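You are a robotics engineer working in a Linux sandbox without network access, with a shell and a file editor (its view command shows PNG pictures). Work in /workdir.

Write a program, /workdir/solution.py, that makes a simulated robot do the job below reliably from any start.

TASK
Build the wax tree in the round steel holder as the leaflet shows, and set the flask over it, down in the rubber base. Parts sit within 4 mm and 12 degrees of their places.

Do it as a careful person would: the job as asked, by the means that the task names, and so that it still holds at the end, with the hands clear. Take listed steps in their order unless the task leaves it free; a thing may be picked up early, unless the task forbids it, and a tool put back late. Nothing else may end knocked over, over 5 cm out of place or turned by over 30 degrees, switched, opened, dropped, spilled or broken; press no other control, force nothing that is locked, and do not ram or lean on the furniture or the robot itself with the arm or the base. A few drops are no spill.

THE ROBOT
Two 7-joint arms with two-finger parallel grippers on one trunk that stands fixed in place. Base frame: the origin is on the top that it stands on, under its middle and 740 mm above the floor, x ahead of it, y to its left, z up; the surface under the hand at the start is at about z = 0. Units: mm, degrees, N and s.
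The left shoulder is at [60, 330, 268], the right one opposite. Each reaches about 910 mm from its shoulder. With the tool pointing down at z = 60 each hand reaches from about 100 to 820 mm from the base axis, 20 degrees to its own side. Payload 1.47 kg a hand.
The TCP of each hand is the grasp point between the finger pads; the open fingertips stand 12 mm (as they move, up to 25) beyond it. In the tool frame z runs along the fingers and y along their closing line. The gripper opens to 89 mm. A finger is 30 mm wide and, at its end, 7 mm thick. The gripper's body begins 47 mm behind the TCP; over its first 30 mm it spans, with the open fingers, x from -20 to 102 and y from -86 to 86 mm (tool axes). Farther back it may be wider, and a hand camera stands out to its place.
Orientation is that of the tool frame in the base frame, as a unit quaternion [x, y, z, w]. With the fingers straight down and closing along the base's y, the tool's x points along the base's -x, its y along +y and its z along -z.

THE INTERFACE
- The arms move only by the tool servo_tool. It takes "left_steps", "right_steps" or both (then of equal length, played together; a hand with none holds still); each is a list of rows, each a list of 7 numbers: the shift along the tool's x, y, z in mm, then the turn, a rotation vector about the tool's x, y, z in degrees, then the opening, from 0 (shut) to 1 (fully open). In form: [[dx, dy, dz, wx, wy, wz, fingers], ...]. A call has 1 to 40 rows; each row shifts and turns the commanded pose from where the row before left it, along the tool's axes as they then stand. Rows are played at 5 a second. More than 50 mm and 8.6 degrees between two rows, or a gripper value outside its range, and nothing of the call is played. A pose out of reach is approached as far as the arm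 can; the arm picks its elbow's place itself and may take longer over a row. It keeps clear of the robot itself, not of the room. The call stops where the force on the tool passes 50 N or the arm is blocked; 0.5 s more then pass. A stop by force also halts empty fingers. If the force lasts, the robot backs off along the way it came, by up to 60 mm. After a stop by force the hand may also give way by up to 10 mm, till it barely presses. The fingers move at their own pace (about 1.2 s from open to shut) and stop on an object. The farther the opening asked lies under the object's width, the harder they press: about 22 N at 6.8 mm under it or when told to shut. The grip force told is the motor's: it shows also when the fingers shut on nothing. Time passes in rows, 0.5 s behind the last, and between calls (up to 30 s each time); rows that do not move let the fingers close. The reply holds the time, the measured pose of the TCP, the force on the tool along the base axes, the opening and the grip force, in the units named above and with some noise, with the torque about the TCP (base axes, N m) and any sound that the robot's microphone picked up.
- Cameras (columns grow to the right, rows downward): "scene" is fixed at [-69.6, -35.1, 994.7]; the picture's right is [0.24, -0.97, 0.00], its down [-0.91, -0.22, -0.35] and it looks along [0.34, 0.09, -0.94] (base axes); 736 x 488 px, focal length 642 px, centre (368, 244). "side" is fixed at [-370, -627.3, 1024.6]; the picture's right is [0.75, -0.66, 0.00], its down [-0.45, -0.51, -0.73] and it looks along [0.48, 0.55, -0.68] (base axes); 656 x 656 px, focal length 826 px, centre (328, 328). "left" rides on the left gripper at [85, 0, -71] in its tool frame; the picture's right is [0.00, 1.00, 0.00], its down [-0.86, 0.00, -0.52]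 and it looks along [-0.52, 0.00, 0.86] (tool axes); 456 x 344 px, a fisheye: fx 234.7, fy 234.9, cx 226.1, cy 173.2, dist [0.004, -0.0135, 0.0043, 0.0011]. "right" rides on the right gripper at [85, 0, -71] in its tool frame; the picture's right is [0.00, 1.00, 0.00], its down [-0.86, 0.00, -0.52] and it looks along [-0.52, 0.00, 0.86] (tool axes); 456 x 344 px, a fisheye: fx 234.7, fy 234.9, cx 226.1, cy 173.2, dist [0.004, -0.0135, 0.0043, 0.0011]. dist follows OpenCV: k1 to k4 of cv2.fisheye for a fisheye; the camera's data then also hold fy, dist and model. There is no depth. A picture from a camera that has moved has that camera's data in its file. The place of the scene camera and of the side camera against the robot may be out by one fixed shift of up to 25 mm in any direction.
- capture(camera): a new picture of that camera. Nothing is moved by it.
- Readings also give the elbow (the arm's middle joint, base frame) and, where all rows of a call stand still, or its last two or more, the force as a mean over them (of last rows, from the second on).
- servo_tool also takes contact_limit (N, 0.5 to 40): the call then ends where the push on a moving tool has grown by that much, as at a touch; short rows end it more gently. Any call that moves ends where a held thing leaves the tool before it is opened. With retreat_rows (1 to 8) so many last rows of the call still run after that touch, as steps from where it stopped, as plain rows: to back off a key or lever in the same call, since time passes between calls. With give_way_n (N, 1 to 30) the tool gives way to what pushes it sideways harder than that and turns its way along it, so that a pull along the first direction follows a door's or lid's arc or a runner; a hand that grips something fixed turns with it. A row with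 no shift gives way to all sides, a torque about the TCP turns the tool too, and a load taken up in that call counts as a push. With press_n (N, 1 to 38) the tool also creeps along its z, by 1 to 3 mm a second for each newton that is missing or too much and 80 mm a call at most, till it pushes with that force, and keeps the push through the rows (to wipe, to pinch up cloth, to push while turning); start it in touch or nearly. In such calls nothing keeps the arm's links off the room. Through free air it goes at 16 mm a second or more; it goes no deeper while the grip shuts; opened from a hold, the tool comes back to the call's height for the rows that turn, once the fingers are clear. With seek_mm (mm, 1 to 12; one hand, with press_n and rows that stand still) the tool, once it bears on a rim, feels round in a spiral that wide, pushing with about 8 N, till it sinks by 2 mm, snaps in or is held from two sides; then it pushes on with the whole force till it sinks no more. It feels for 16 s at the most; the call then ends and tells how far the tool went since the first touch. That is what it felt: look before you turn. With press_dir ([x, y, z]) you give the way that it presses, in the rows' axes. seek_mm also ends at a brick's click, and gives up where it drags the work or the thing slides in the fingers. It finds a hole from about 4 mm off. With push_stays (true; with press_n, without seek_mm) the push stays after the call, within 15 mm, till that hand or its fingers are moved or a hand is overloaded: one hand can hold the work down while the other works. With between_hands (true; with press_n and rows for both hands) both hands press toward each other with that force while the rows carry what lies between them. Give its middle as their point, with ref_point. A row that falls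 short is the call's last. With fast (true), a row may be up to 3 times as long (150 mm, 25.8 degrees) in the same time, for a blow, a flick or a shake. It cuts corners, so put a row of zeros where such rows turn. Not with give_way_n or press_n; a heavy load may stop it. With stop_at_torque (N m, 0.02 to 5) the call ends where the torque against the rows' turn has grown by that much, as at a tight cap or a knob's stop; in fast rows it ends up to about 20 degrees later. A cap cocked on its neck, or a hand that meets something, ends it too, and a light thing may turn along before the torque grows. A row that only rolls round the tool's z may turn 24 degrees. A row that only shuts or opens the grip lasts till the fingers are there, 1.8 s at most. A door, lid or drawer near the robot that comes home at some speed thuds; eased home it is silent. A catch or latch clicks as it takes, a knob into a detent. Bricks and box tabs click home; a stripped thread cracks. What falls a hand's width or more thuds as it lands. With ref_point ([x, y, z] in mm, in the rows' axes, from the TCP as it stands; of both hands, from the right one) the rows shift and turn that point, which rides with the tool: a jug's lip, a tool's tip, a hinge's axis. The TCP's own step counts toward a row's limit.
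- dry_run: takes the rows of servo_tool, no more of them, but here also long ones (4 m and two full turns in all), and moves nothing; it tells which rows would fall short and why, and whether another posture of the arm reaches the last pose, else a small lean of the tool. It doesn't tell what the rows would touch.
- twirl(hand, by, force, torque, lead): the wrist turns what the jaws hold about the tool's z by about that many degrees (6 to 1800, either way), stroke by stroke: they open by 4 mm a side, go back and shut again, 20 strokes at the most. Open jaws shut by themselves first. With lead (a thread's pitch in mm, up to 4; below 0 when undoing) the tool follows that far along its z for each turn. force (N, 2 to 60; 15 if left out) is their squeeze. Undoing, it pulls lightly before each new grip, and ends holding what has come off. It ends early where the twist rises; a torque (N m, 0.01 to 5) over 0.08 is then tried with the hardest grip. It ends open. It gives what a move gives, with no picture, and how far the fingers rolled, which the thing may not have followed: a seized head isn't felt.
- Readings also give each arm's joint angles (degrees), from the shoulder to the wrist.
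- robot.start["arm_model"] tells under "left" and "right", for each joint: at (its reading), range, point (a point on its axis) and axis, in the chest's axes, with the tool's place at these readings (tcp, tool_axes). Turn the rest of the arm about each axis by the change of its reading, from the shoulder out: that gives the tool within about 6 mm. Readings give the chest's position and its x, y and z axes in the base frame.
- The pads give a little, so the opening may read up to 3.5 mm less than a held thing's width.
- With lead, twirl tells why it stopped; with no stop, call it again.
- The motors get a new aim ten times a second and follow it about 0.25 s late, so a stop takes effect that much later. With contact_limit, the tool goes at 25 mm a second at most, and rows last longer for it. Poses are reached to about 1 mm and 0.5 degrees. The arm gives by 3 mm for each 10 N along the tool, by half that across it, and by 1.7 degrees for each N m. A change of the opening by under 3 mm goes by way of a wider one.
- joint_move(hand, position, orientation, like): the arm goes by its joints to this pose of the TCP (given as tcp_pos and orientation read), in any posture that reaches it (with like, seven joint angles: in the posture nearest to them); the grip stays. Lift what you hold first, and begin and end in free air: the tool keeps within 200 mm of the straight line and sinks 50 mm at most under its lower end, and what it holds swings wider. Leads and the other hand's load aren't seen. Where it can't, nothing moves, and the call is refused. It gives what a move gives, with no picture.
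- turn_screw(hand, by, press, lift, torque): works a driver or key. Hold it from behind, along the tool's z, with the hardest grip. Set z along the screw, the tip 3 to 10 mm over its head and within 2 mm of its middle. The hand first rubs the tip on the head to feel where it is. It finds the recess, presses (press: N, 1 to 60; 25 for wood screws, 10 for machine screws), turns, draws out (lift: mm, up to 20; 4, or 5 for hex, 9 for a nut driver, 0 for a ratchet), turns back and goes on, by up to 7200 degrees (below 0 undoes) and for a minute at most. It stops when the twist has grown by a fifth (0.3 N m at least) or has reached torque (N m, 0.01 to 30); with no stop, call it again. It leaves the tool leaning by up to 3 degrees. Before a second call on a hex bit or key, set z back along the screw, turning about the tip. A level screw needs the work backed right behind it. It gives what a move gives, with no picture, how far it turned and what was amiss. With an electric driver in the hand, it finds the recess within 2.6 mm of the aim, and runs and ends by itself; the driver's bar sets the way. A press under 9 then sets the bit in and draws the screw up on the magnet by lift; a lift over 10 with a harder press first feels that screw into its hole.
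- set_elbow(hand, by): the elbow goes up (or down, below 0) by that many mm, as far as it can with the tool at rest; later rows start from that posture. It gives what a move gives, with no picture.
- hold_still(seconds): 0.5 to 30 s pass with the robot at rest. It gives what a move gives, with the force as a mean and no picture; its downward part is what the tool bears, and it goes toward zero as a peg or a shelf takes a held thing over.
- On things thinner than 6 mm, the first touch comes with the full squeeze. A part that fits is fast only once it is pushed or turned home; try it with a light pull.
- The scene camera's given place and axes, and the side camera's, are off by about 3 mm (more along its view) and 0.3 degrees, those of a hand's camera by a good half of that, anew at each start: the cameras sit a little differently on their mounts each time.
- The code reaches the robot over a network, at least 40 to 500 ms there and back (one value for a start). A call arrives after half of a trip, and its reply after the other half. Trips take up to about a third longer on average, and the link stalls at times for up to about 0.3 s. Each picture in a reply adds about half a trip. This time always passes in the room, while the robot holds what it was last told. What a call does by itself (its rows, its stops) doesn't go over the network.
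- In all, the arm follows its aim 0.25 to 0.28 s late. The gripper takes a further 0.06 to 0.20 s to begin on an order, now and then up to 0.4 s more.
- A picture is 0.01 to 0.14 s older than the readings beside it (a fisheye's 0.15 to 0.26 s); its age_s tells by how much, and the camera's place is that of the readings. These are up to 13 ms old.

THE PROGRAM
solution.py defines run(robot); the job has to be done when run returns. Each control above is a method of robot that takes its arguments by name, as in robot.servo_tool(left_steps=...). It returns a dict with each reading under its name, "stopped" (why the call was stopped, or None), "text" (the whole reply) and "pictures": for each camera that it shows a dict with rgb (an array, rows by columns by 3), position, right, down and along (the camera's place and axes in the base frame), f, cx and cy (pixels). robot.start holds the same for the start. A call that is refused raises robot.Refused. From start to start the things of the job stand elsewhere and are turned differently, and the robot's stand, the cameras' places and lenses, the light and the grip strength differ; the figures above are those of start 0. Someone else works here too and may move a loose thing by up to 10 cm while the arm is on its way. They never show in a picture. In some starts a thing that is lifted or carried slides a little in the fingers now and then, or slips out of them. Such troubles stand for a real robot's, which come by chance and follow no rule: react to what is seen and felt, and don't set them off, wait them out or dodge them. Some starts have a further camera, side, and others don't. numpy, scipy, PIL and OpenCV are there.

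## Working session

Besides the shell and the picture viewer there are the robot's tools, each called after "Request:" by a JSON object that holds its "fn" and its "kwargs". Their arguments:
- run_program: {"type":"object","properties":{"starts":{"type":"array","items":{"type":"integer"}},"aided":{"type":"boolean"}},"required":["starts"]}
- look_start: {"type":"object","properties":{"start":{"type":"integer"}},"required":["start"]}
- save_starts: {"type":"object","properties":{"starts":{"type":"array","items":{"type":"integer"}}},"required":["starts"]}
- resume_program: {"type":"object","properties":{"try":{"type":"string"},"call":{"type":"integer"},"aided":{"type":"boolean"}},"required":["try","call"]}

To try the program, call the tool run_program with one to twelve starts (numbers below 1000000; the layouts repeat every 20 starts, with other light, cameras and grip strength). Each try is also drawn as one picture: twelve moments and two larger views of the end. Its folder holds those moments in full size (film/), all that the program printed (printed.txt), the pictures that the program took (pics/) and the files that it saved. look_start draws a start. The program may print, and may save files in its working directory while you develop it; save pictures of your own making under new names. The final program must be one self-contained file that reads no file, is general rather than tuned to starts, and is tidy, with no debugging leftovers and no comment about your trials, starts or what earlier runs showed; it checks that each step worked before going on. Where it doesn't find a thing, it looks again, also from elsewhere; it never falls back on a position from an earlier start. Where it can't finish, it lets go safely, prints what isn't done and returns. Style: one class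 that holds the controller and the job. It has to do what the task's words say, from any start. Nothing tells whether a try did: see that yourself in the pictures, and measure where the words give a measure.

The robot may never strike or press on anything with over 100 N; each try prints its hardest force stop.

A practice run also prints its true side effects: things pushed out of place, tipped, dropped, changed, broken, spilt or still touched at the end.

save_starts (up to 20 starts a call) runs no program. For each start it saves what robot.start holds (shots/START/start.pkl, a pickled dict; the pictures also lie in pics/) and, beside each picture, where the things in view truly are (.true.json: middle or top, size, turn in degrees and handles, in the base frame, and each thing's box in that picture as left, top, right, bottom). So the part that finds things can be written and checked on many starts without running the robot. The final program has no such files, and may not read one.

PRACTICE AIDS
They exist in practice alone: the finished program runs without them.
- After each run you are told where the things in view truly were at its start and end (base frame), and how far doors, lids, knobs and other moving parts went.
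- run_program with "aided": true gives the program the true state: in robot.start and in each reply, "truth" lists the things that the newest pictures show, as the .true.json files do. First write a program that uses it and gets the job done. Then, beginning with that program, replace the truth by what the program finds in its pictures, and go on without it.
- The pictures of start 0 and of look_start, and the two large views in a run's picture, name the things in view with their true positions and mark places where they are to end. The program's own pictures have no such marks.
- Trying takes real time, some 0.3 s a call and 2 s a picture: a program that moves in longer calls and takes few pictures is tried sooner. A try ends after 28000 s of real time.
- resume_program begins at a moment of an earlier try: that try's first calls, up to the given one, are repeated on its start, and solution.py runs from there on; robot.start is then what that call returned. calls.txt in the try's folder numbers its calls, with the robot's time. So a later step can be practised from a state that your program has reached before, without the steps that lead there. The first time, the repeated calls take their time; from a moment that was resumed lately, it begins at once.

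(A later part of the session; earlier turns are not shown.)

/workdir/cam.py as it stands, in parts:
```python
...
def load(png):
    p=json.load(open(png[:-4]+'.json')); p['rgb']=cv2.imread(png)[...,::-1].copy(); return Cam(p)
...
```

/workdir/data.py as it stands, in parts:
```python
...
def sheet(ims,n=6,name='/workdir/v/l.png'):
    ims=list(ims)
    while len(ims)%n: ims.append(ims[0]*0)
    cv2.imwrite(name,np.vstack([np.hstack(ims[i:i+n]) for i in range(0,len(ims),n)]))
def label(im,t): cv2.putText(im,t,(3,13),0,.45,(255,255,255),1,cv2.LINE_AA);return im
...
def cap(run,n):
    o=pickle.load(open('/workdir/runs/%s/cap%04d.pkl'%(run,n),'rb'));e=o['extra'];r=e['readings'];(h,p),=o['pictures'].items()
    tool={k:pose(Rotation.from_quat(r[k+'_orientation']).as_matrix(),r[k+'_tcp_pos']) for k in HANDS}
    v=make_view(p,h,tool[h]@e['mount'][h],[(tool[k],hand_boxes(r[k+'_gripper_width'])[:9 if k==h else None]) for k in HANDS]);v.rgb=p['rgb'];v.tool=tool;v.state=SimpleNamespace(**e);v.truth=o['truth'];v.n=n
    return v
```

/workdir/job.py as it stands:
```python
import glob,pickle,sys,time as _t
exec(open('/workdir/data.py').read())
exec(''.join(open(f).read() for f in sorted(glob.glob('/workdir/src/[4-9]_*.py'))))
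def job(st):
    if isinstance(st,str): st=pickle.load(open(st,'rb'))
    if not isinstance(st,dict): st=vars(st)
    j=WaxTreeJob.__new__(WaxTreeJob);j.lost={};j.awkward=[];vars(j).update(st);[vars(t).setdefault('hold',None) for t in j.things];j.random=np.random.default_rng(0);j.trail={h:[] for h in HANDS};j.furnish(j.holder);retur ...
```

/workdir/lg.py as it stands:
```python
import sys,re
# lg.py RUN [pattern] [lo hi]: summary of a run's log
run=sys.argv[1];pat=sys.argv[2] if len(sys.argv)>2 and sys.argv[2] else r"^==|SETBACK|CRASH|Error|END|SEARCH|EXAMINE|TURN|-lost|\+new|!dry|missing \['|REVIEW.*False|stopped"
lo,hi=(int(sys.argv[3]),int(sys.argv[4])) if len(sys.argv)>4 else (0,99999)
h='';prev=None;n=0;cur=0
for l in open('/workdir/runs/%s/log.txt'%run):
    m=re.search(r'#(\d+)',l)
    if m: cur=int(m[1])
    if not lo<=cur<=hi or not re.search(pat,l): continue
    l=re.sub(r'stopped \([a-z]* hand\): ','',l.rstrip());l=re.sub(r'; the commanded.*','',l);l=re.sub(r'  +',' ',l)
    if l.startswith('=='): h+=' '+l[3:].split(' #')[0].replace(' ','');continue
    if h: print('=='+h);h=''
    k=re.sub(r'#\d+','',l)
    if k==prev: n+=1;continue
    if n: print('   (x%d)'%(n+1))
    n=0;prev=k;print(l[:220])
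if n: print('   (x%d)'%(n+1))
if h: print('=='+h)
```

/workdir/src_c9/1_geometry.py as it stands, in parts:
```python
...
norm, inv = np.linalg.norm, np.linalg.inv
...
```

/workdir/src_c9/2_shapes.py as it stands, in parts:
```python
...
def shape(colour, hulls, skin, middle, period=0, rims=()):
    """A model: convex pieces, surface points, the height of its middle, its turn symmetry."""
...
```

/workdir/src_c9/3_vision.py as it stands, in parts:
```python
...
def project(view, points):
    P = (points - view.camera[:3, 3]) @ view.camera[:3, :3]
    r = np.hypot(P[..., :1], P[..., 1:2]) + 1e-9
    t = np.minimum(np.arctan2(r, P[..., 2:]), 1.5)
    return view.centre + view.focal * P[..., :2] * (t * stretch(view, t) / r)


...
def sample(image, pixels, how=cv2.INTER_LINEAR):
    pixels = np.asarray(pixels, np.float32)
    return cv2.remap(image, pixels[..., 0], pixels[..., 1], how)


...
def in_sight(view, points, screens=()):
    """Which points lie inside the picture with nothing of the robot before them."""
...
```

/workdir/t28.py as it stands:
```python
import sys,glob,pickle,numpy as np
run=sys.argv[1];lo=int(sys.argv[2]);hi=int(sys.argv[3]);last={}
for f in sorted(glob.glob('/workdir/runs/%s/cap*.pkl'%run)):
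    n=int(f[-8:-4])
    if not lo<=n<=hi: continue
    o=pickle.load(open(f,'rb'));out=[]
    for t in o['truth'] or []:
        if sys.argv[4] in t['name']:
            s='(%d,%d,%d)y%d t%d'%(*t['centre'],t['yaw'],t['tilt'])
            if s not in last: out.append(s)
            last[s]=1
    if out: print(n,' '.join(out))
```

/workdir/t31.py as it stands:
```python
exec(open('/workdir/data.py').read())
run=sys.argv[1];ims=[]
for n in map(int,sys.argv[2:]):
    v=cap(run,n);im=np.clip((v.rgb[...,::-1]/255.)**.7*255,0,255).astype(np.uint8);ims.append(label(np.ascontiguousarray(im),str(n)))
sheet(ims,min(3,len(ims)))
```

```bash
cd /workdir && python lg.py 027_start19 "^==|SETBACK|CRASH|END|SEARCH|EXAMINE|TURN|-lost|\+new|!dry|PICK|DRAG|SURVEY|HOLES" 0 1300 | head -120; cat data.py
```

```text
HOLES [-19.3 -79.3] [-19.5 -39.7] [-19.7 -0.1] [-19.6 39.6] [-19.6 79.4]
SURVEY missing []
== rubberbase
EXAMINE #81 signet[302.2 37.4 11.2] y-80 t68 s0.97L
 +new #90 signet[302.5 37.3 11. ] y-79 t66 s0.95L
PICK #90 right signet[302.5 37.3 11. ] y-79 t66 s0.95L tilt 21 cost 89 hold 30 rack
PICK #125 left long trunk[250.1 67.8 26.5] y15 t0 s0.99 tilt 0 cost 29 hold 0 aside
PICK #151 left base[ 262.3 -180.7 10. ] y-0 t0 s0.97 tilt 0 cost 34 hold 0 seat
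== shorttrunk
PICK #178 right short trunk[ 92.2 -101.2 13.5] y-4 t0 s0.92 tilt 0 cost 40 hold 0 seat
SETBACK #195 short trunk the short trunk has slid in the fingers
== lowerrunner
   (x2)
PICK #229 left runner[166.9 -51.6 6.4] y48 t0 s0.98 tilt 0 cost 30 hold 0 seat
== signet1
EXAMINE #256 signet[227.5 364.7 9.5] y-129 t109 s0.77L
 +new #274 signet[226.1 371.7 4.2] y-141 t85 s0.88
PICK #274 left signet[179.5 168.7 33.3] y-180 t0 s0.82 tilt 22 cost 27 hold 44 seat
SETBACK #292 signet 1 the signet slipped out
SEARCH #294 ['signet']
 -lost #350 signet[109. 252. 4.2] y-167 t85 s0.60
 +new #360 signet[ 303.9 -314.9 4.2] y86 t85 s0.58
EXAMINE #360 signet[ 303.9 -314.9 4.2] y86 t85 s0.58
 +new #379 signet[ 250.1 -280.9 4.2] y-7 t85 s0.62
 +new #379 signet[ 166.5 -280.6 4.2] y14 t85 s0.68
EXAMINE #379 signet[ 250.1 -280.9 4.2] y-7 t85 s0.62
 -lost #388 signet[ 169.7 -282.2 4.2] y12 t85 s0.60
EXAMINE #388 signet[ 169.7 -282.2 4.2] y12 t85 s0.60
PICK #406 left signet[315.8 -78.2 4.2] y-83 t85 s0.98 tilt 50 cost 79 hold 40 rack
PICK #460 left signet[180.5 169.3 33.3] y-92 t0 s0.91 tilt 22 cost 22 hold 44 seat
 +new #463 signet[108.5 249.4 4.2] y-176 t85 s0.94
== signet2
PICK #494 left signet[225.8 373. 4.2] y-143 t85 s0.92 tilt 50 cost 189 hold 40 rack
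PICK #543 left signet[180.6 169. 33.3] y-90 t0 s0.90 tilt 22 cost 21 hold 44 seat
== signet3
PICK #572 right signet[75.8 74.7 4.2] y-145 t85 s0.96 tilt 33 cost 29 hold 134 aside
SETBACK #586 signet 3 the signet slipped out
SEARCH #588 ['signet']
 +new #598 signet[83.3 70.6 4.2] y-145 t85 s0.90
 +new #632 signet[268.4 273. 24.6] y-100 t120 s0.56L
EXAMINE #632 signet[268.4 273. 24.6] y-100 t120 s0.56L
 +new #663 signet[ 303.8 -314.8 4.2] y87 t85 s0.64
EXAMINE #663 signet[ 303.8 -314.8 4.2] y87 t85 s0.64
 +new #682 signet[ 220.7 -291.3 4.2] y-102 t85 s0.68
EXAMINE #682 signet[ 220.7 -291.3 4.2] y-102 t85 s0.68
PICK #694 right signet[83.8 68.6 4.2] y-145 t85 s0.95 tilt 45 cost 44 hold 110 aside
SETBACK #708 signet 3 the signet slipped out
SEARCH #710 ['signet']
 +new #720 signet[113.4 29.8 4.2] y-146 t85 s0.94
 +new #776 signet[ 304.7 -313.9 4.2] y81 t85 s0.62
EXAMINE #776 signet[ 304.7 -313.9 4.2] y81 t85 s0.62
 +new #795 signet[ 229.6 -292.2 4.2] y-104 t85 s0.63
EXAMINE #795 signet[ 229.6 -292.2 4.2] y-104 t85 s0.63
PICK #807 right signet[113.6 26.8 4.2] y-145 t85 s0.94 tilt 33 cost 39 hold 134 aside
PICK #832 left signet[326. -74. 4.2] y120 t85 s0.95 tilt 40 cost 24 hold 30 rack
PICK #878 left signet[181.1 169.6 33.3] y-91 t0 s0.84 tilt 22 cost 22 hold 44 seat
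== signet4
PICK #922 left signet[109. 249.4 4.2] y-178 t85 s0.94 tilt 37 cost 128 hold 130 aside
SETBACK #936 signet 4 the signet was not gripped
PICK #937 left signet[108. 249.8 4.2] y-176 t85 s0.95 tilt 37 cost 219 hold 130 aside
PICK #961 left signet[ 338.7 -164.3 4.2] y153 t85 s0.95 tilt 40 cost 47 hold 30 rack
SETBACK #978 signet 4 the left arm was stopped on its way
SEARCH #980 ['signet']
 +new #1038 signet[298.5 261.6 18.4] y-160 t85 s0.62
EXAMINE #1038 signet[298.5 261.6 18.4] y-160 t85 s0.62
 +new #1068 signet[ 307.7 -314.4 4.2] y-135 t85 s0.57
EXAMINE #1068 signet[ 307.7 -314.4 4.2] y-135 t85 s0.57
SEARCH #1083 ['signet']
 +new #1135 signet[472.9 279.7 4.2] y-161 t85 s0.56
EXAMINE #1135 signet[472.9 279.7 4.2] y-161 t85 s0.56
SETBACK #1173 signet 4 no signet is to be seen
SEARCH #1174 ['signet']
 +new #1206 signet[255.5 322.6 18.4] y-14 t85 s0.60
EXAMINE #1206 signet[255.5 322.6 18.4] y-14 t85 s0.60
SETBACK #1269 signet 4 no signet is to be seen
SEARCH #1270 ['signet']
import glob,pickle,sys,time as _t
exec(''.join(open(f).read() for f in sorted(glob.glob('/workdir/src/[123]_*.py'))))
np.set_printoptions(precision=2,suppress=True,linewidth=200)
CAM=pose(ry(-31.3)@rz(90),[85,0,-71])
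KIND={'rubber sprue base':'base','short wax trunk':'short trunk','long wax trunk':'long trunk','wax runner':'runner','green signet pattern':'signet','blue band pattern':'band','purple heart pattern':'heart'}
def folder(s): return glob.glob('/workdir/runs/00[89]_start%d'%s)[0]
def load_views(s):
    V=[];TT=[]
    for f in sorted(glob.glob(folder(s)+'/cap*.pkl')):
        o=pickle.load(open(f,'rb'))
        for t in o['truth'] or []:
            if not any(u['name']==t['name'] and np.linalg.norm(np.subtract(u['centre'],t['centre']))<3 for u in TT): TT.append(t)
        for h,p in o['pictures'].items():
            if h in HANDS:
                v=make_view(p,h,given_camera(p),[]);e=o.get('extra');v.tool=pose(Rotation.from_quat(e[h+'_orientation']).as_matrix(),e[h+'_tcp_pos']) if e else v.camera@inv(CAM);v.camera=v.tool@CAM if e else v.camera;v.screens=[(v.tool,hand_boxes(89)[:9])];v.rgb=p['rgb'];V.append(v)
    return V,TT
def true_pose(t):
    k=KIND[t['name']];c=np.array(t['centre'],float);y=t['yaw'];S=SHAPES[k]
    R=rz(y-90) if k=='runner' else rz(y)
    if k=='signet': R=R@rx(t['tilt'])
    P=S.points@R.T;lo,hi=P.min(0),P.max(0)
    if k=='runner':
        P=S.points@rz(-90).T;return k,pose(R,c-rz(y)@((P.min(0)+P.max(0))/2))
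    return k,pose(R,c-R@((S.points.min(0)+S.points.max(0))/2))
def crop(v,P,mm=30,out=260,img=None):
    P=np.array(P,float);e=v.camera[:3,3];w=P-e;d=norm(w);w/=d
    r=v.camera[:3,0];r=r-w*(r@w);r/=norm(r);dn=np.cross(w,r)
    g=(np.arange(out)-out/2+.5)*2*mm/out
    uv=project(v,P+g[None,:,None]*r+g[:,None,None]*dn).astype(np.float32)
    im=cv2.remap(v.rgb[...,::-1].copy() if img is None else img,uv[...,0],uv[...,1],cv2.INTER_CUBIC)
    im=np.clip((im/255.)**.75*255,0,255).astype(np.uint8)
    def pr(Q):
        Q=np.asarray(Q,float)-e;s=d/(Q@w);return np.stack([(Q@r)*s,(Q@dn)*s],-1)*out/2/mm+out/2-.5
    return np.ascontiguousarray(im),pr
def drawn(v,items,out=260,mm=None,at=None):
    S=SHAPES[items[0][0]];im,pr=crop(v,apply(items[0][1],S.middle) if at is None else at,mm or S.size*1.15,out)
    for k,T in items:
        P=outline(v,SHAPES[k],T)[0]
        for u in pr(apply(T,P)): cv2.circle(im,tuple(int(a) for a in np.round(u)),1,(0,255,255),-1)
    return im
def sheet(ims,n=6,name='/workdir/v/l.png'):
    ims=list(ims)
    while len(ims)%n: ims.append(ims[0]*0)
    cv2.imwrite(name,np.vstack([np.hstack(ims[i:i+n]) for i in range(0,len(ims),n)]))
def label(im,t): cv2.putText(im,t,(3,13),0,.45,(255,255,255),1,cv2.LINE_AA);return im
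exec(open('/workdir/src/2b_holds.py').read())
def cap(run,n):
    o=pickle.load(open('/workdir/runs/%s/cap%04d.pkl'%(run,n),'rb'));e=o['extra'];r=e['readings'];(h,p),=o['pictures'].items()
    tool={k:pose(Rotation.from_quat(r[k+'_orientation']).as_matrix(),r[k+'_tcp_pos']) for k in HANDS}
    v=make_view(p,h,tool[h]@e['mount'][h],[(tool[k],hand_boxes(r[k+'_gripper_width'])[:9 if k==h else None]) for k in HANDS]);v.rgb=p['rgb'];v.tool=tool;v.state=SimpleNamespace(**e);v.truth=o['truth'];v.n=n
    return v
```

```bash
cd /workdir && python lg.py 027_start18 "." 545 640 | cut -c1-170; python t28.py 027_start18 520 660 signet
```

```text
 #545 capture left
 +new #545 signet[97.5 89. 4.2] y49 t85 s0.68
 -> ['signet[97.5 89. 4.2] y49 t85 s0.68']
PICK #545 left signet[97.5 89. 4.2] y49 t85 s0.68 tilt 36 cost 29 hold 60 aside
 #546 1030s servo l [142.7 67.8 120.9] F [-0.1 -0.9 0.2] w 49.3 L
 #547 1032s joint l [101.1 91.1 85.3] F [-0.2 0.6 -0.3] w 49.3 [ 40 -10 19 155 31 65 -159]
 #549 capture left
 #551 1035s servo l [101.4 91.3 85.3] F [-0.5 0.1 0. ] w 29.7 L
 #552 1038s servo l [103.5 90.5 50. ] F [ 0.1 0.9 -0.7] w 29.7 L4
 #553 1038s servo l [103.8 89.6 50.3] F [-0.2 0.2 -0.3] w 29.7 L
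 #554 1041s servo l [104.5 88.2 31.3] F [ 0.3 -0.7 0.1] w 29.7 L3
 #555 1042s servo l [104.6 88.2 31.4] F [ 0. 0.1 -0.4] w 22.9 L
 #556 1044s servo l [105.1 90.9 86.2] F [-0.2 0.1 0.6] w 22.9 L
 got w 22.9 (23.5) signet[100.4 88.5 4.2] y55 t85 s0.62
 #557 1056s joint l [106.2 90.6 131.7] F [-0.2 -0.5 0.6] w 22.9 [ 39 -18 17 153 31 74 -154]
 #558 1058s joint l [281.8 79.4 89.1] F [ 0.4 -0.1 0.2] w 22.9 [ 26 3 5 141 34 61 -149]
 #560 1061s servo l [283.7 76.9 44.2] F [ 0. -0.7 -0.1] w 22.9 L3
 #561 1064s servo l [284.6 78.2 30.7] F [ 0.3 -0.1 0.5] w 22.9 L2.5 TOUCH
 LETGO foot [254.2 75.5 1.3] off [ 1.1 0.5 -3.5]
 #562 1066s servo l [284.6 78.2 30.6] F [ 0.4 -0.4 0.9] w 29.8 L
 #563 1068s servo l [283.4 79.4 85.2] F [ 0. -0.6 1. ] w 29.8 L
 #564 1069s servo l [283.3 79.2 85. ] F [-0.3 0.5 -1. ] w 49.4 L
 #566 capture left
PICK #566 left signet[286.2 78.3 4.2] y92 t85 s0.65 tilt 40 cost 16 hold 30 rack
 #567 1073s joint l [284.4 78.6 130.7] F [ 0. -0.4 0.5] w 49.4 [ 24 -2 6 139 32 68 -145]
 #568 1074s joint l [291.1 78.5 84.5] F [ 0.3 -0.3 0.2] w 49.4 [ 9 16 25 127 17 72 -153]
 #570 capture left
 #572 1078s servo l [291.2 78.7 84.7] F [ 0.2 -0.2 -0.3] w 28.7 L
 #573 1081s servo l [291.1 79.8 50.1] F [0.6 0.2 0.6] w 28.7 L4
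 #574 1083s servo l [291.6 79.6 29.3] F [ 0.3 0.3 -0.2] w 28.7 L3
 #575 1085s servo l [291.6 79.6 29.2] F [-0.2 -0.2 0.4] w 23.7 L
 #576 1087s servo l [292.1 79.6 85. ] F [-0.3 0.5 -0.1] w 23.7 L
 got w 23.7 (23.2) signet[286.2 78.9 4.2] y100 t85 s0.68
 #577 1090s joint l [415.1 -3.9 226.4] F [ 0.2 -0.4 0.7] w 23.7 [ 14 5 23 113 18 65 -48]
 #578 1093s joint l [455.1 -63.8 455.5] F [ 0.1 -0.4 -0.9] w 23.7 [33 -4 6 95 16 62 54]
 #580 capture left
 #581 capture right
 #582 1098s joint l [454.4 -63.7 456.2] F [ 0.8 0. -0.1] w 23.7 [ 32 -4 8 95 16 62 144]
 #584 capture left
 #585 capture right
 GAUGE #585 4 signet agree 0.30 dfoot [-1. -1.1 0.6] drot [-2.8 -0.7 -5.5]
 #586 1105s joint l [360.2 38.7 223. ] F [-0.3 -0.1 0.1] w 23.7 [ 31 -5 5 123 18 69 78]
 #587 1107s joint l [179.9 170.4 98.9] F [-0.4 -0.3 0.1] w 23.7 [ 24 -6 7 151 20 76 12]
 INSERT #587 rack left yaw -90 lean 44
 #589 capture left
 GAUGE #589 1 signet agree 0.39 dfoot [-2.9 -2. 2.5] drot [ 5.8 -4.5 0.6]
 RACKSHIFT [0. 0.2 0. ]
 #591 1112s servo l [180.3 167.7 51.7] F [-0.2 0.6 -1.1] w 23.7 L4
 #592 1113s servo l [180.3 167.7 51.9] F [ 0.7 1.4 -0.1] w 23.7 L
 #593 1114s servo l [180.3 168.4 52. ] F [ 0.2 0.2 -0.2] w 23.7 L
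 #594 1118s servo l [179.6 168.9 43. ] F [-0.5 0.2 0.5] w 23.7 L3 TOUCH
 LETGO foot [155.2 171.3 8.4] off [-0.4 0.4 -0.6]
 #595 1120s servo l [179.6 168.9 43. ] F [ 0. 0.6 -0.8] w 29.3 L
 #596 1122s servo l [180.1 171.3 97.4] F [ 0.5 -0.3 -1. ] w 29.3 L
 #597 1123s servo l [180.2 171.2 97.3] F [0.9 0.6 0.1] w 50.2 L
 #599 capture left
 -lost #599 signet[151.9 172.9 33.3] y-93 t0 s0.60
 +new #599 signet[ 64.6 188.1 4.2] y-82 t85 s0.64
PICK #599 left signet[ 64.6 188.1 4.2] y-82 t85 s0.64 tilt 40 cost 167 hold 30 rack
 #600 1136s joint l [371. 178.2 149.4] F [0.3 0.1 0. ] w 50.2 [ 22 -18 16 150 -23 49 -10]
 #601 1138s joint l [418.3 47.6 301.1] F [ 1. -0.1 -0.7] w 50.2 [ 19 -30 24 149 -66 23 -31]
 #602 1139s joint l [296.5 -41.8 330.6] F [-0.5 -0.7 0.7] w 50.2 [ 18 -42 31 149 -108 -3 -53]
 #603 1141s joint l [226.9 48.6 263.6] F [-0.4 0.5 1.3] w 50.2 [ 14 -55 41 148 -151 -31 -74]
 #604 1143s joint l [102. 111.3 154.1] F [ 0.4 0.6 -0.8] w 50.2 [ 22 -51 46 157 -143 -48 -75]
 #605 1144s joint l [136.7 85.7 136.5] F [0. 0.1 0.6] w 50.2 [ 27 -54 52 162 -142 -30 -68]
 #606 1146s joint l [ 59.6 186.8 95.9] F [-0.1 -0.2 0.1] w 50.2 [ 27 -60 89 152 -151 -56 -90]
 #607 1147s joint l [ 59.4 187.6 85.1] F [ 0.1 -0.1 -0.4] w 50.2 [ 26 -60 92 152 -149 -54 -90]
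 #609 capture left
 -lost #609 signet[ 65. 187.9 4.2] y-81 t85 s0.60
 +new #609 signet[156.2 172.2 31.3] y-100 t54 s0.73L
SETBACK #609 signet 5 the signet has moved
EXAMINE #610 signet[156.2 172.2 31.3] y-100 t54 s0.73L
 #611 1158s joint l [ 81.1 99.1 123.2] F [0. 1.1 0.4] w 50.2 [ 26 -56 65 155 -144 -42 -81]
 #612 1160s joint l [168.9 -13.8 231.7] F [-0.6 0.6 0.1] w 50.2 [ 27 -62 54 157 -138 -11 -70]
 #613 1161s joint l [213.4 -40.7 334.7] F [ 0.6 -0.1 0.8] w 50.2 [ 28 -61 44 158 -122 8 -64] !DEV like [ 14 -74 38 159 -96 15 -49] the arm was blocked (forearm on somethi
 #614 1163s joint l [213.9 -41.1 445.5] F [ 0.3 -0.7 0.2] w 50.2 [ 16 -66 35 143 -124 -13 -69]
 #615 1165s joint l [262.2 -28.6 504. ] F [0.4 0.8 0.4] w 50.2 [ 23 -61 32 147 -100 13 -51] !DEV like [ 14 -66 35 149 -84 11 -46] the arm was blocked (forearm on somethin
 #616 1167s joint l [329.1 130. 381. ] F [0. 0. 0.6] w 50.2 [ 20 -62 38 155 -35 49 -52]
 #617 1170s joint l [157.6 166.7 151.7] F [-0.2 0. -0.1] w 50.2 [ 14 -66 46 164 34 83 -56]
 #618 1172s servo l [157.8 166.8 151.8] F [ 0.2 -0.2 0.2] w 88.8 L
 #620 capture left
 #621 1177s joint l [158.5 176.7 152.1] F [ 0. 0.4 -0.2] w 88.8 [ 10 -77 32 173 41 87 65]
 #623 capture left
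 !REFUSED joint_move it found no way th left [151. 171. 152.] [ 14.1 -101.4 51.6 171.8 48.5 97.6 -153. ]
 #624 1182s joint l [151.9 171.8 154.3] F [ 0.2 0.2 -0.1] w 88.8 [ 12 -90 42 172 45 93 -44]
 !REFUSED joint_move it found no way th left [151. 171. 152.] [ 14.1 -101.4 51.6 171.8 48.5 97.6 -153. ]
 #625 1184s joint l [150.7 170.7 154.1] F [-0.6 -0.2 -0.4] w 88.8 [ 12 -96 47 172 47 96 -100]
 !REFUSED joint_move it found no way th left [151. 171. 152.] [ 14.1 -101.4 51.6 171.8 48.5 97.6 -153. ]
 !REFUSED joint_move it found no way th left [151. 171. 153.] [ 13.6 -98.4 49.2 171.9 47.5 96.3 -125.7]
 !REFUSED joint_move it found no way th left [151. 171. 153.] [ 13.4 -96.9 48. 172. 47. 95.6 -112.1]
 #626 1187s servo l [151.3 171. 153.9] F [ 0.3 0.2 -0.2] w 88.8 L stopped in row 2 (left hand): the arm was blocked (forearm on something outside)
 #627 1189s joint l [181.7 70.8 341.2] F [-0.4 0.4 -0.7] w 88.8 [ 11 -50 22 136 37 94 -57]
 #628 1192s joint l [424.4 176.5 440.5] F [-0.2 -0.4 0.8] w 88.8 [ 0 -12 2 100 33 100 -15]
 #629 1194s joint l [522.8 263.9 406.5] F [0.2 0.7 0.2] w 88.8 [ 6 -18 8 114 -15 63 -12]
 #630 1197s joint l [541. 129.3 461.5] F [ 0.1 -0.8 0.4] w 88.8 [ 12 -25 14 129 -64 26 -10]
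 #631 1199s joint l [345.7 -19.2 322.1] F [-1.3 -1. 0.4] w 88.8 [ 20 -31 18 145 -111 -10 -9]
 #632 1200s joint l [226.7 36.7 213.4] F [ 0.1 0.7 -0.2] w 88.8 [ 20 -34 22 152 -135 -30 -7]
 !REFUSED joint_move it found no way th left [152. 175. 152.] [ 24.5 -37.1 25.1 158.2 -161.7 -47.5 -3. ]
 #633 1202s joint l [181.4 99.1 174.1] F [ 0.1 -0.1 -0.8] w 88.8 [ 22 -36 24 155 -148 -39 -6]
 !REFUSED joint_move it found no way th left [152. 175. 152.] [ 24.5 -37.1 25.1 158.2 -161.7 -47.5 -3. ]
 #634 1204s servo l [151.9 175.3 152.4] F [ 1.1 -1. -0.6] w 88.8 L
 #636 capture left
 +new #636 signet[159.5 168.3 33.3] y98 t0 s0.59
 -> ['signet[159.5 168.3 33.3] y98 t0 s0.59']
PICK #636 right signet[159.5 168.3 33.3] y98 t0 s0.59 tilt 22 cost 82 hold 44 seat
 #637 1209s joint l [222.2 35. 212.5] F [ 0.1 0.8 -0.4] w 88.8 [ 22 -34 22 151 -138 -29 -3]
 #638 1211s joint l [341.8 -23.2 319.8] F [0. 0.4 0.8] w 88.8 [ 22 -30 17 144 -114 -10 -5]
 #639 1212s joint l [541.3 124.5 459.8] F [0.1 0.7 1. ] w 88.8 [ 15 -24 12 129 -66 26 -7]
 #640 1214s joint l [524. 263.1 404.3] F [-0.9 -0.1 -0.4] w 88.8 [ 7 -18 7 114 -16 63 -11]
523 (307,-65,55)y180 t11 (107,88,13)y-98 t113 (328,-40,59)y108 t0 (358,-50,54)y-143 t7 (361,-82,56)y145 t10
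529 (308,-68,55)y180 t7 (328,-42,55)y108 t0 (358,-52,55)y-142 t7 (360,-86,55)y144 t1
566 (296,83,4)y-62 t85
580 (440,-80,442)y121 t125
584 (466,-87,452)y-157 t152
589 (154,170,101)y84 t161
599 (158,171,34)y84 t180
```

```bash
cd /workdir && python lg.py 027_start19 "." 960 1000 | cut -c1-200; python t28.py 027_start19 940 1100 signet
```

```text
 #961 capture left
PICK #961 left signet[ 338.7 -164.3 4.2] y153 t85 s0.95 tilt 40 cost 47 hold 30 rack
 #962 1689s joint l [124.4 -3.9 184.5] F [ 0. 0.7 -0.3] w 50.2 [ 44 1 39 122 -5 84 147]
 #963 1690s joint l [191.6 -98.3 105.8] F [ 0.5 -0.5 0.2] w 50.2 [ 18 19 50 122 1 55 125]
 #964 1692s joint l [ 340.8 -159.9 130.1] F [-1.2 -0.1 0.4] w 50.2 [-10 38 66 122 7 26 103]
 #965 1693s joint l [ 341.1 -159.8 84.6] F [-0.8 -0.1 -0.1] w 50.2 [ -6 43 60 122 6 20 100]
 #967 capture left
 #969 1696s servo l [ 341.1 -159.7 84.9] F [1. 0.3 0.8] w 28.8 L
 #970 1698s servo l [ 339.6 -159.3 49.4] F [ 0.2 -0.5 0.5] w 28.8 L4
 #971 1699s servo l [ 340.9 -159.2 49.3] F [-0.2 -0.2 0. ] w 28.8 L
 #972 1700s servo l [ 341.9 -160.3 49.3] F [-0.4 1.3 0.2] w 28.8 L
 #973 1701s servo l [ 341.8 -160.2 49.2] F [0.2 0. 0. ] w 28.8 L
 #974 1703s servo l [ 342. -159. 31.1] F [-0.8 0. -0.3] w 28.8 L3
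 #975 1704s servo l [ 342.2 -159.1 31.2] F [0.2 0.3 0. ] w 22.7 L
 #976 1706s servo l [ 340.3 -160.1 84.7] F [-0.7 0.1 -0.1] w 22.7 L
 got w 22.7 (23.2) signet[ 338.7 -164.4 4.2] y153 t85 s0.97
 #977 1708s joint l [ 342. -160.9 249.4] F [-0.7 -0.5 0.5] w 22.7 [-21 27 78 115 15 41 105]
 #978 1711s joint l [446.7 13.5 262.2] F [ 0. 0.5 -0.2] w 0.2 [ -9 7 39 108 24 71 45] the held thing left the tool
SETBACK #978 signet 4 the left arm was stopped on its way
 #980 1714s servo l [442.9 22.2 300.8] F [-0.5 0.7 0.8] w 0.2 L
SEARCH #980 ['signet']
 #981 1718s joint l [437.8 -4.1 142.6] F [-0.2 -0.1 -0.4] w 0.2 [ 42 12 3 117 -14 51 -84]
 #982 1720s servo l [437.8 -4.4 142.5] F [0.7 0.6 0.1] w 89.0 L
 #984 capture left
 #985 1723s joint l [438.8 -4.3 253. ] F [-0.7 -0.6 0.4] w 89.0 [ 41 5 4 107 -11 68 -87]
 #986 1725s joint l [432.8 26.8 131.3] F [-0.1 0. -0.1] w 89.0 [ -2 19 48 116 -26 60 -123]
 #987 1727s joint l [438.8 20.8 188.3] F [-0.7 0.1 0. ] w 89.0 [ -47 34 94 124 -42 55 -158]
 #988 1728s joint l [438.2 21. 142.2] F [-0.5 0.1 0.4] w 89.0 [ -41 33 85 128 -45 47 -157]
 #990 capture left
 #991 1731s joint l [438.8 20.8 252.8] F [ 0.3 -0.7 -0.3] w 89.0 [ -51 36 104 118 -40 65 -160]
 #992 1734s joint l [386.7 4.6 107.5] F [0. 0.4 0.6] w 89.0 [-12 18 62 126 -29 50 -51]
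 #993 1737s joint l [407. 10.5 136.3] F [-0.3 0.7 -0.1] w 89.0 [ 21 2 24 135 -20 34 59]
 #995 capture left
 #996 1742s joint l [254.1 34.6 162.5] F [ 0.9 -0.1 -0.3] w 89.0 [ 47 -14 5 143 12 56 58]
 #998 capture left
 #999 1746s joint l [242. 12.3 162.3] F [-0.4 -1.3 0.2] w 89.0 [ 55 -7 6 135 -2 62 -14]
942 (261,13,55)y143 t0 (109,243,4)y-176 t85 (253,59,21)y12 t93 (263,48,55)y-144 t7 (210,32,55)y-1 t6
961 (335,-171,4)y153 t85
984 (434,-15,4)y10 t85
```

```bash
cd /workdir && python t31.py 027_start19 984 990 995 998 && cp v/l.png v/a.png; python t28.py 027_start19 280 360 signet; python lg.py 027_start19 "." 274 312 | cut -c1-150; python t31.py 027_start18 533 538 541 545 566 570
```

```text
290 (80,72,4)y-146 t85 (108,243,4)y-177 t85 (447,-87,423)y8 t35 (323,-75,4)y-81 t85 (231,366,4)y-142 t85
298 (253,59,21)y12 t93
 #274 capture left
 +new #274 signet[226.1 371.7 4.2] y-141 t85 s0.88
 -> ['signet[226.1 371.7 4.2] y-141 t85 s0.88']
PICK #274 left signet[179.5 168.7 33.3] y-180 t0 s0.82 tilt 22 cost 27 hold 44 seat
 #275 449s servo l [228.2 360.3 129.6] F [ 0.3 -0.8 -0.7] w 49.8 L
 #276 451s joint l [177.5 168.7 121.7] F [ 0.5 -0.6 -0.1] w 49.8 [ 38 -33 2 164 16 67 -149]
 #278 capture left
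 #280 454s servo l [177.6 168.9 121.8] F [-0.1 0. 0. ] w 14.5 L
 #281 456s servo l [176.6 170.2 86. ] F [-0.8 0.1 1.1] w 14.5 L4
 #282 457s servo l [176.7 170.2 86.1] F [-0.1 0.2 -0.8] w 14.5 L
 #283 458s servo l [178.2 169.4 86.1] F [ 0.8 -0.1 -0.4] w 14.5 L
 #284 459s servo l [177.8 170.7 86.2] F [ 0. -0.6 -0.2] w 14.5 L
 #285 461s servo l [178.9 169.2 66.8] F [ 0. -0.6 0. ] w 14.5 L3
 #286 462s servo l [178.7 169.4 67.3] F [ 0. 1.1 -0.2] w 10.7 L
 #287 464s servo l [179.6 169.5 121.4] F [ 0.5 -0.5 -0.3] w 10.7 L
 got w 10.7 (10.5) signet[179.5 169.9 33.3] y-179 t0 s0.64
 #288 470s joint l [454.7 -64.6 456.1] F [-0.1 0.2 -1.2] w 10.7 [31 -4 9 95 15 62 55]
 #290 capture left
 #291 capture right
 GAUGE #291 2 signet agree 0.50 dfoot [-0.6 -0. 0.7] drot [ 0. 0.3 -0. ]
 #292 476s joint l [260.8 47. 151.2] F [ 1.5 -0.7 0.3] w 3.3 [ 47 -14 -4 146 25 55 -117]
SETBACK #292 signet 1 the signet slipped out
 #294 479s servo l [260.4 47. 191.3] F [-0.6 -0.2 -0.2] w 3.3 L
SEARCH #294 ['signet']
 #295 482s joint l [244.4 46.9 142.3] F [-0.3 -0.1 1.5] w 3.3 [ 41 -24 20 156 -1 42 -118]
 #296 484s servo l [244.4 47.1 142.2] F [ 0. -0.2 -0.2] w 88.8 L ['heard: thud']
 #298 capture left
 #299 488s joint l [262.2 30. 142.8] F [-1.1 -0.3 -0.4] w 88.8 [ 54 -7 4 139 -5 57 -27]
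 #301 capture left
 #302 492s joint l [279.8 48.4 142.7] F [-0.2 0.2 0.1] w 88.8 [ 44 -10 4 142 10 55 42]
 #304 capture left
 #305 497s joint l [254.3 27.5 163.1] F [-0.3 0.7 0.7] w 88.8 [ 47 -11 6 139 10 59 39]
 #307 capture left
 #308 501s joint l [234.3 12.2 162.4] F [0.2 0.1 0.4] w 88.8 [ 55 -9 9 137 -5 61 -32]
 #310 capture left
 #311 507s joint l [239.2 47.6 162.3] F [0.4 0.5 0. ] w 88.8 [ 51 -27 3 156 12 45 127]Traceback (most recent call last):
  File "/workdir/t31.py", line 4, in <module>
    v=cap(run,n);im=np.clip((v.rgb[...,::-1]/255.)**.7*255,0,255).astype(np.uint8);ims.append(label(np.ascontiguousarray(im),str(n)))
  File "<string>", line 48, in cap
FileNotFoundError: [Errno 2] No such file or directory: '/workdir/runs/027_start18/cap0538.pkl'
```

View /workdir/v/a.png

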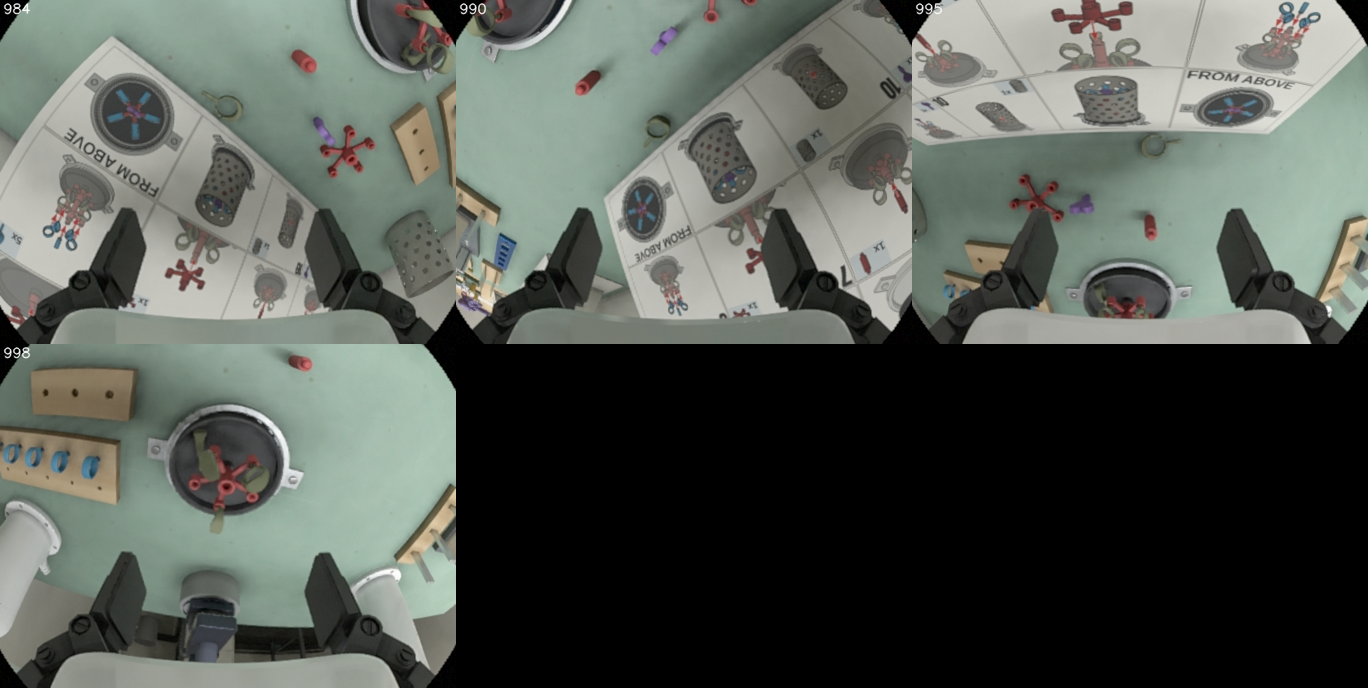

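```bash
cd /workdir && for d in runs/019* runs/023* runs/027*; do r=${d#runs/}; echo -n "$r: "; grep -c "^PICK" $d/log.txt | tr '\n' ' '; grep -E "slipped out|left the tool|has slid" $d/log.txt | sed -E 's/ F \[[^]]*\]//; s/ +/ /g; s/SETBACK //; s/the held thing left the tool/LEFT/; s/\[[-0-9 ]*\] LEFT/LEFT/' | cut -c1-70 | tr '\n' ';'; echo; done; ls shots | head -30; python - <<'E'
import json,glob
f=sorted(glob.glob('/workdir/shots/0/pics/*.true.json'))
for g in f:
    d=json.load(open(g)); t=d['things'] if isinstance(d,dict) else d
    print(g,[u['name'] for u in t])
E
```

```text
019_start0: 24 #215 signet 1 the signet has slid in the fingers;#801 heart the heart has slid in the fingers;#811 heart the heart has slid in the fingers;
019_start10: 23 
019_start11: 55 
019_start12: 1 
019_start2: 23 #856 heart the heart has slid in the fingers;
019_start3: 43 
019_start4: 6  #219 324s joint l [197.6 44.9 148.2] w 0.0 [ 49 -8 3 139 19 70 34] st;
019_start5: 34  #191 401s joint r [-80.2 153.5 345.1] w 0.0 [ 6 -55 93 94 -10 82 -32];
019_start6: 29 #209 lower runner the runner has slid in the fingers;#352 signet 1 the signet has slid in the fingers;#361 signet 1 the signet has slid in the fingers;#482 signet 2 the signet has slid in the fingers;#492 signet 2 the signet has slid in the fingers;#568 signet 3 the signet has slid in the fingers;#578 signet 3 the signet has slid in the fingers;#812 long trunk the long trunk has slid in the fingers;#822 long trunk the long trunk has slid in the fingers;#916 band 2 the band has slid in the fingers;#924 band 2 the band has slid in the fingers;#1089 heart the heart has slid in the fingers;#1097 heart the heart has slid in the fingers;
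019_start7: 23 
019_start8: 27 
019_start9: 26 #219 signet 1 the signet has slid in the fingers;#539 long trunk the long trunk has slid in the fingers; #776 1186s joint l [460.8 358.5 180.5] w 0.0 [ 12 -10 -16 136 -3 54 -; #790 1210s joint l [513. 399.4 151. ] w 49.8 [ 8 10 -19 118 6 62 13] ;
023_start11: 28 
023_start12: 3  #144 260s joint l [375.1 67.1 97.9] w 0.0 [-33 4 72 139 -6 40 -77] !D;
023_start13: 43 
023_start15: 25 #379 signet 3 the signet has slid in the fingers;
023_start16: 35 #685 signet 4 the signet has slid in the fingers;#695 signet 4 the signet has slid in the fingers; #949 1540s joint l [252.1 54. 110.3] w 0.1 [ 54 -14 1 153 0 41 -125] ;#1296 heart the heart has slid in the fingers;#1306 heart the heart has slid in the fingers;
023_start17: 46 
023_start18: 13  #376 726s joint r [238.2 33.6 111.1] w 0.0 [-12 19 66 130 10 56 25] !;
023_start19: 42 
023_start3: 43 
023_start4: 31 #336 signet 1 the signet has slid in the fingers;
023_start5: 28 #315 signet 1 the signet has slid in the fingers;
027_start1: 26 #1115 flask the flask slipped out; #1117 1857s servo l [278.2 346.2 180.6] w 0.1 L stopped in row 1 (lef;
027_start12: 27  #627 1187s servo l [430.2 -74.6 54.4] w 0.0 L3 stopped in row 5 (left;#627 signet 1 the signet slipped out;
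027_start13: 25 #587 signet 5 the signet has slid in the fingers;
027_start14: 25 
027_start17: 28 
027_start18: 50  #285 534s servo l [179. 170.7 98.4] w 0.1 L4 stopped in row 1 (left h;#285 signet 2 the signet slipped out;
027_start19: 18 #195 short trunk the short trunk has slid in the fingers;#206 short trunk the short trunk has slid in the fingers;#292 signet 1 the signet slipped out; #586 966s servo r [74.2 81.5 89.3] w 0.1 L stopped in row 6 (right ha;#586 signet 3 the signet slipped out;#708 signet 3 the signet slipped out; #710 1187s servo r [88.3 78.3 91. ] w 0.1 L stopped in row 1 (right h; #978 1711s joint l [446.7 13.5 262.2] w 0.2 [ -9 7 39 108 24 71 45] s;
027_start3: 29 
0
1
10
11
12
13
14
15
16
17
18
19
2
3
4
5
6
7
8
9
/workdir/shots/0/pics/000_left.true.json ['rubber sprue base', 'short wax trunk', 'wax runner', 'green signet pattern', 'green signet pattern', 'green signet pattern', 'green signet pattern', 'green signet pattern', 'long wax trunk', 'wax runner', 'blue band pattern', 'blue band pattern', 'blue band pattern', 'blue band pattern', 'blue band pattern', 'purple heart pattern']
/workdir/shots/0/pics/000_right.true.json ['rubber sprue base', 'short wax trunk', 'wax runner', 'green signet pattern', 'green signet pattern', 'green signet pattern', 'green signet pattern', 'green signet pattern', 'long wax trunk', 'wax runner', 'blue band pattern', 'blue band pattern', 'blue band pattern', 'blue band pattern', 'blue band pattern', 'purple heart pattern']
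/workdir/shots/0/pics/000_scene.true.json ['rubber sprue base', 'short wax trunk', 'wax runner', 'green signet pattern', 'green signet pattern', 'green signet pattern', 'green signet pattern', 'green signet pattern', 'long wax trunk', 'wax runner', 'blue band pattern', 'blue band pattern', 'blue band pattern', 'blue band pattern', 'blue band pattern', 'purple heart pattern']
/workdir/shots/0/pics/000_side.true.json ['rubber sprue base', 'short wax trunk', 'wax runner', 'green signet pattern', 'green signet pattern', 'green signet pattern', 'green signet pattern', 'green signet pattern', 'long wax trunk', 'wax runner', 'blue band pattern', 'blue band pattern', 'blue band pattern', 'blue band pattern', 'blue band pattern', 'purple heart pattern']
```

```bash
cd /workdir && cat > t61.py <<'E'
exec(open('/workdir/job.py').read())
# top-down mosaic of the leaflet's lower edge
ims=[]
for run in sys.argv[1:]:
    fs=sorted(glob.glob('runs/%s/cap*.pkl'%run))[:30]
    V=[cap(run,int(f[-8:-4])) for f in fs];h=V[-1].state.holder
    xs=np.arange(260,120,-.7)+h[0];ys=np.arange(420,-420,-.7)+h[1]
    G=np.stack([*np.meshgrid(xs,ys,indexing='ij'),np.zeros((len(xs),len(ys)))],-1)
    best=np.full(G.shape[:2],1e9);im=np.zeros((*G.shape[:2],3),np.uint8)
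    for v in V:
        ok=in_sight(v,G.reshape(-1,3)).reshape(G.shape[:2])&(v.camera[0,3]<h[0]+200)
        d=norm(G-v.camera[:3,3],axis=2);m=ok&(d<best);best[m]=d[m]
        im[m]=sample(v.rgb[...,::-1].copy(),project(v,G))[m]
    for x in (183,200,220): im[int((260-x)/.7),::6]=(0,0,255)
    ims.append(label(im,run+' %s'%h.round()))
sheet(ims,1)
E
python t61.py 027_start19 027_start18 027_start12 027_start1 027_start3 019_start0
```

```text
(no output)
```

View /workdir/v/l.png

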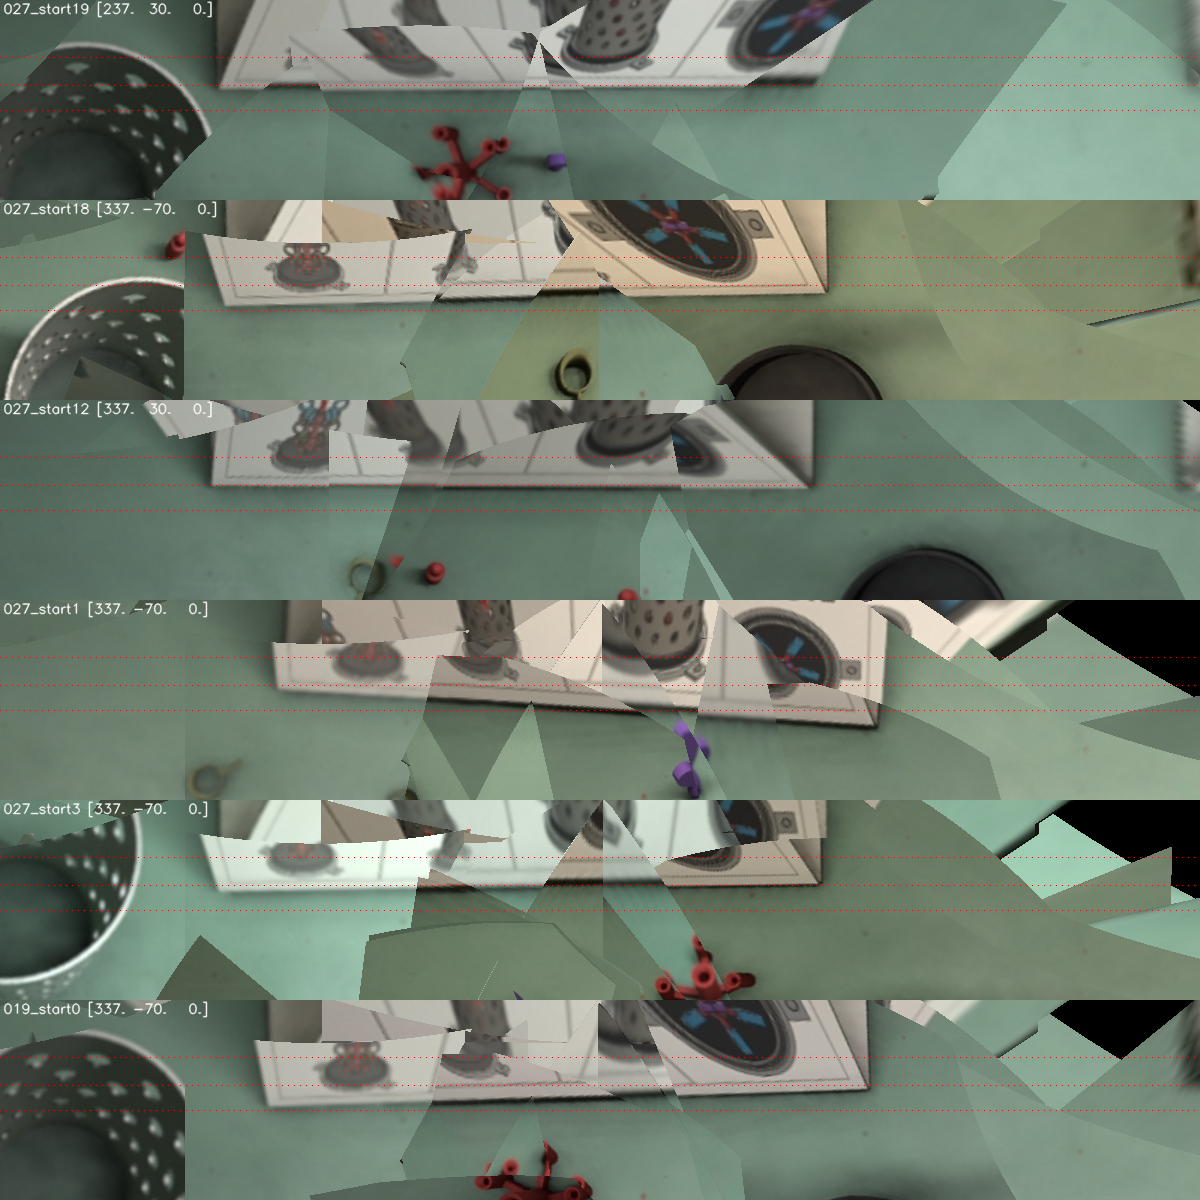

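```bash
cd /workdir && cat > t62.py <<'E'
exec(open('/workdir/job.py').read())
run=sys.argv[1];c=np.array(eval(sys.argv[2]),float);mm=float(sys.argv[3]);ims=[]
for n in map(int,sys.argv[4:]):
    v=cap(run,n);g=np.linspace(mm,-mm,400)
    G=np.stack([*np.meshgrid(g,g,indexing='ij'),np.zeros((400,400))],-1)+c
    im=np.ascontiguousarray(sample(v.rgb[...,::-1].copy(),project(v,G),cv2.INTER_CUBIC));im[200,::5]=im[::5,200]=(0,0,255)
    ims.append(label(im,'%d %s'%(n,v.camera[:3,3].round())))
sheet(ims,min(3,len(ims)))
E
python t62.py 027_start19 "(434,-15,0)" 70 984 990 995 $(ls runs/027_start19/cap* | head -9 | sed 's/.*cap0*//; s/.pkl//' | sed -n '1p;2p;9p'); grep -iE "leaflet|pushed|side eff" runs/027_start19/*.txt | grep -v log.txt | head; ls runs/027_start19 | grep -v -E "^cap|^state"
```

```text
calls.txt
film
film.png
log.txt
pics
printed.txt
solution.py
```

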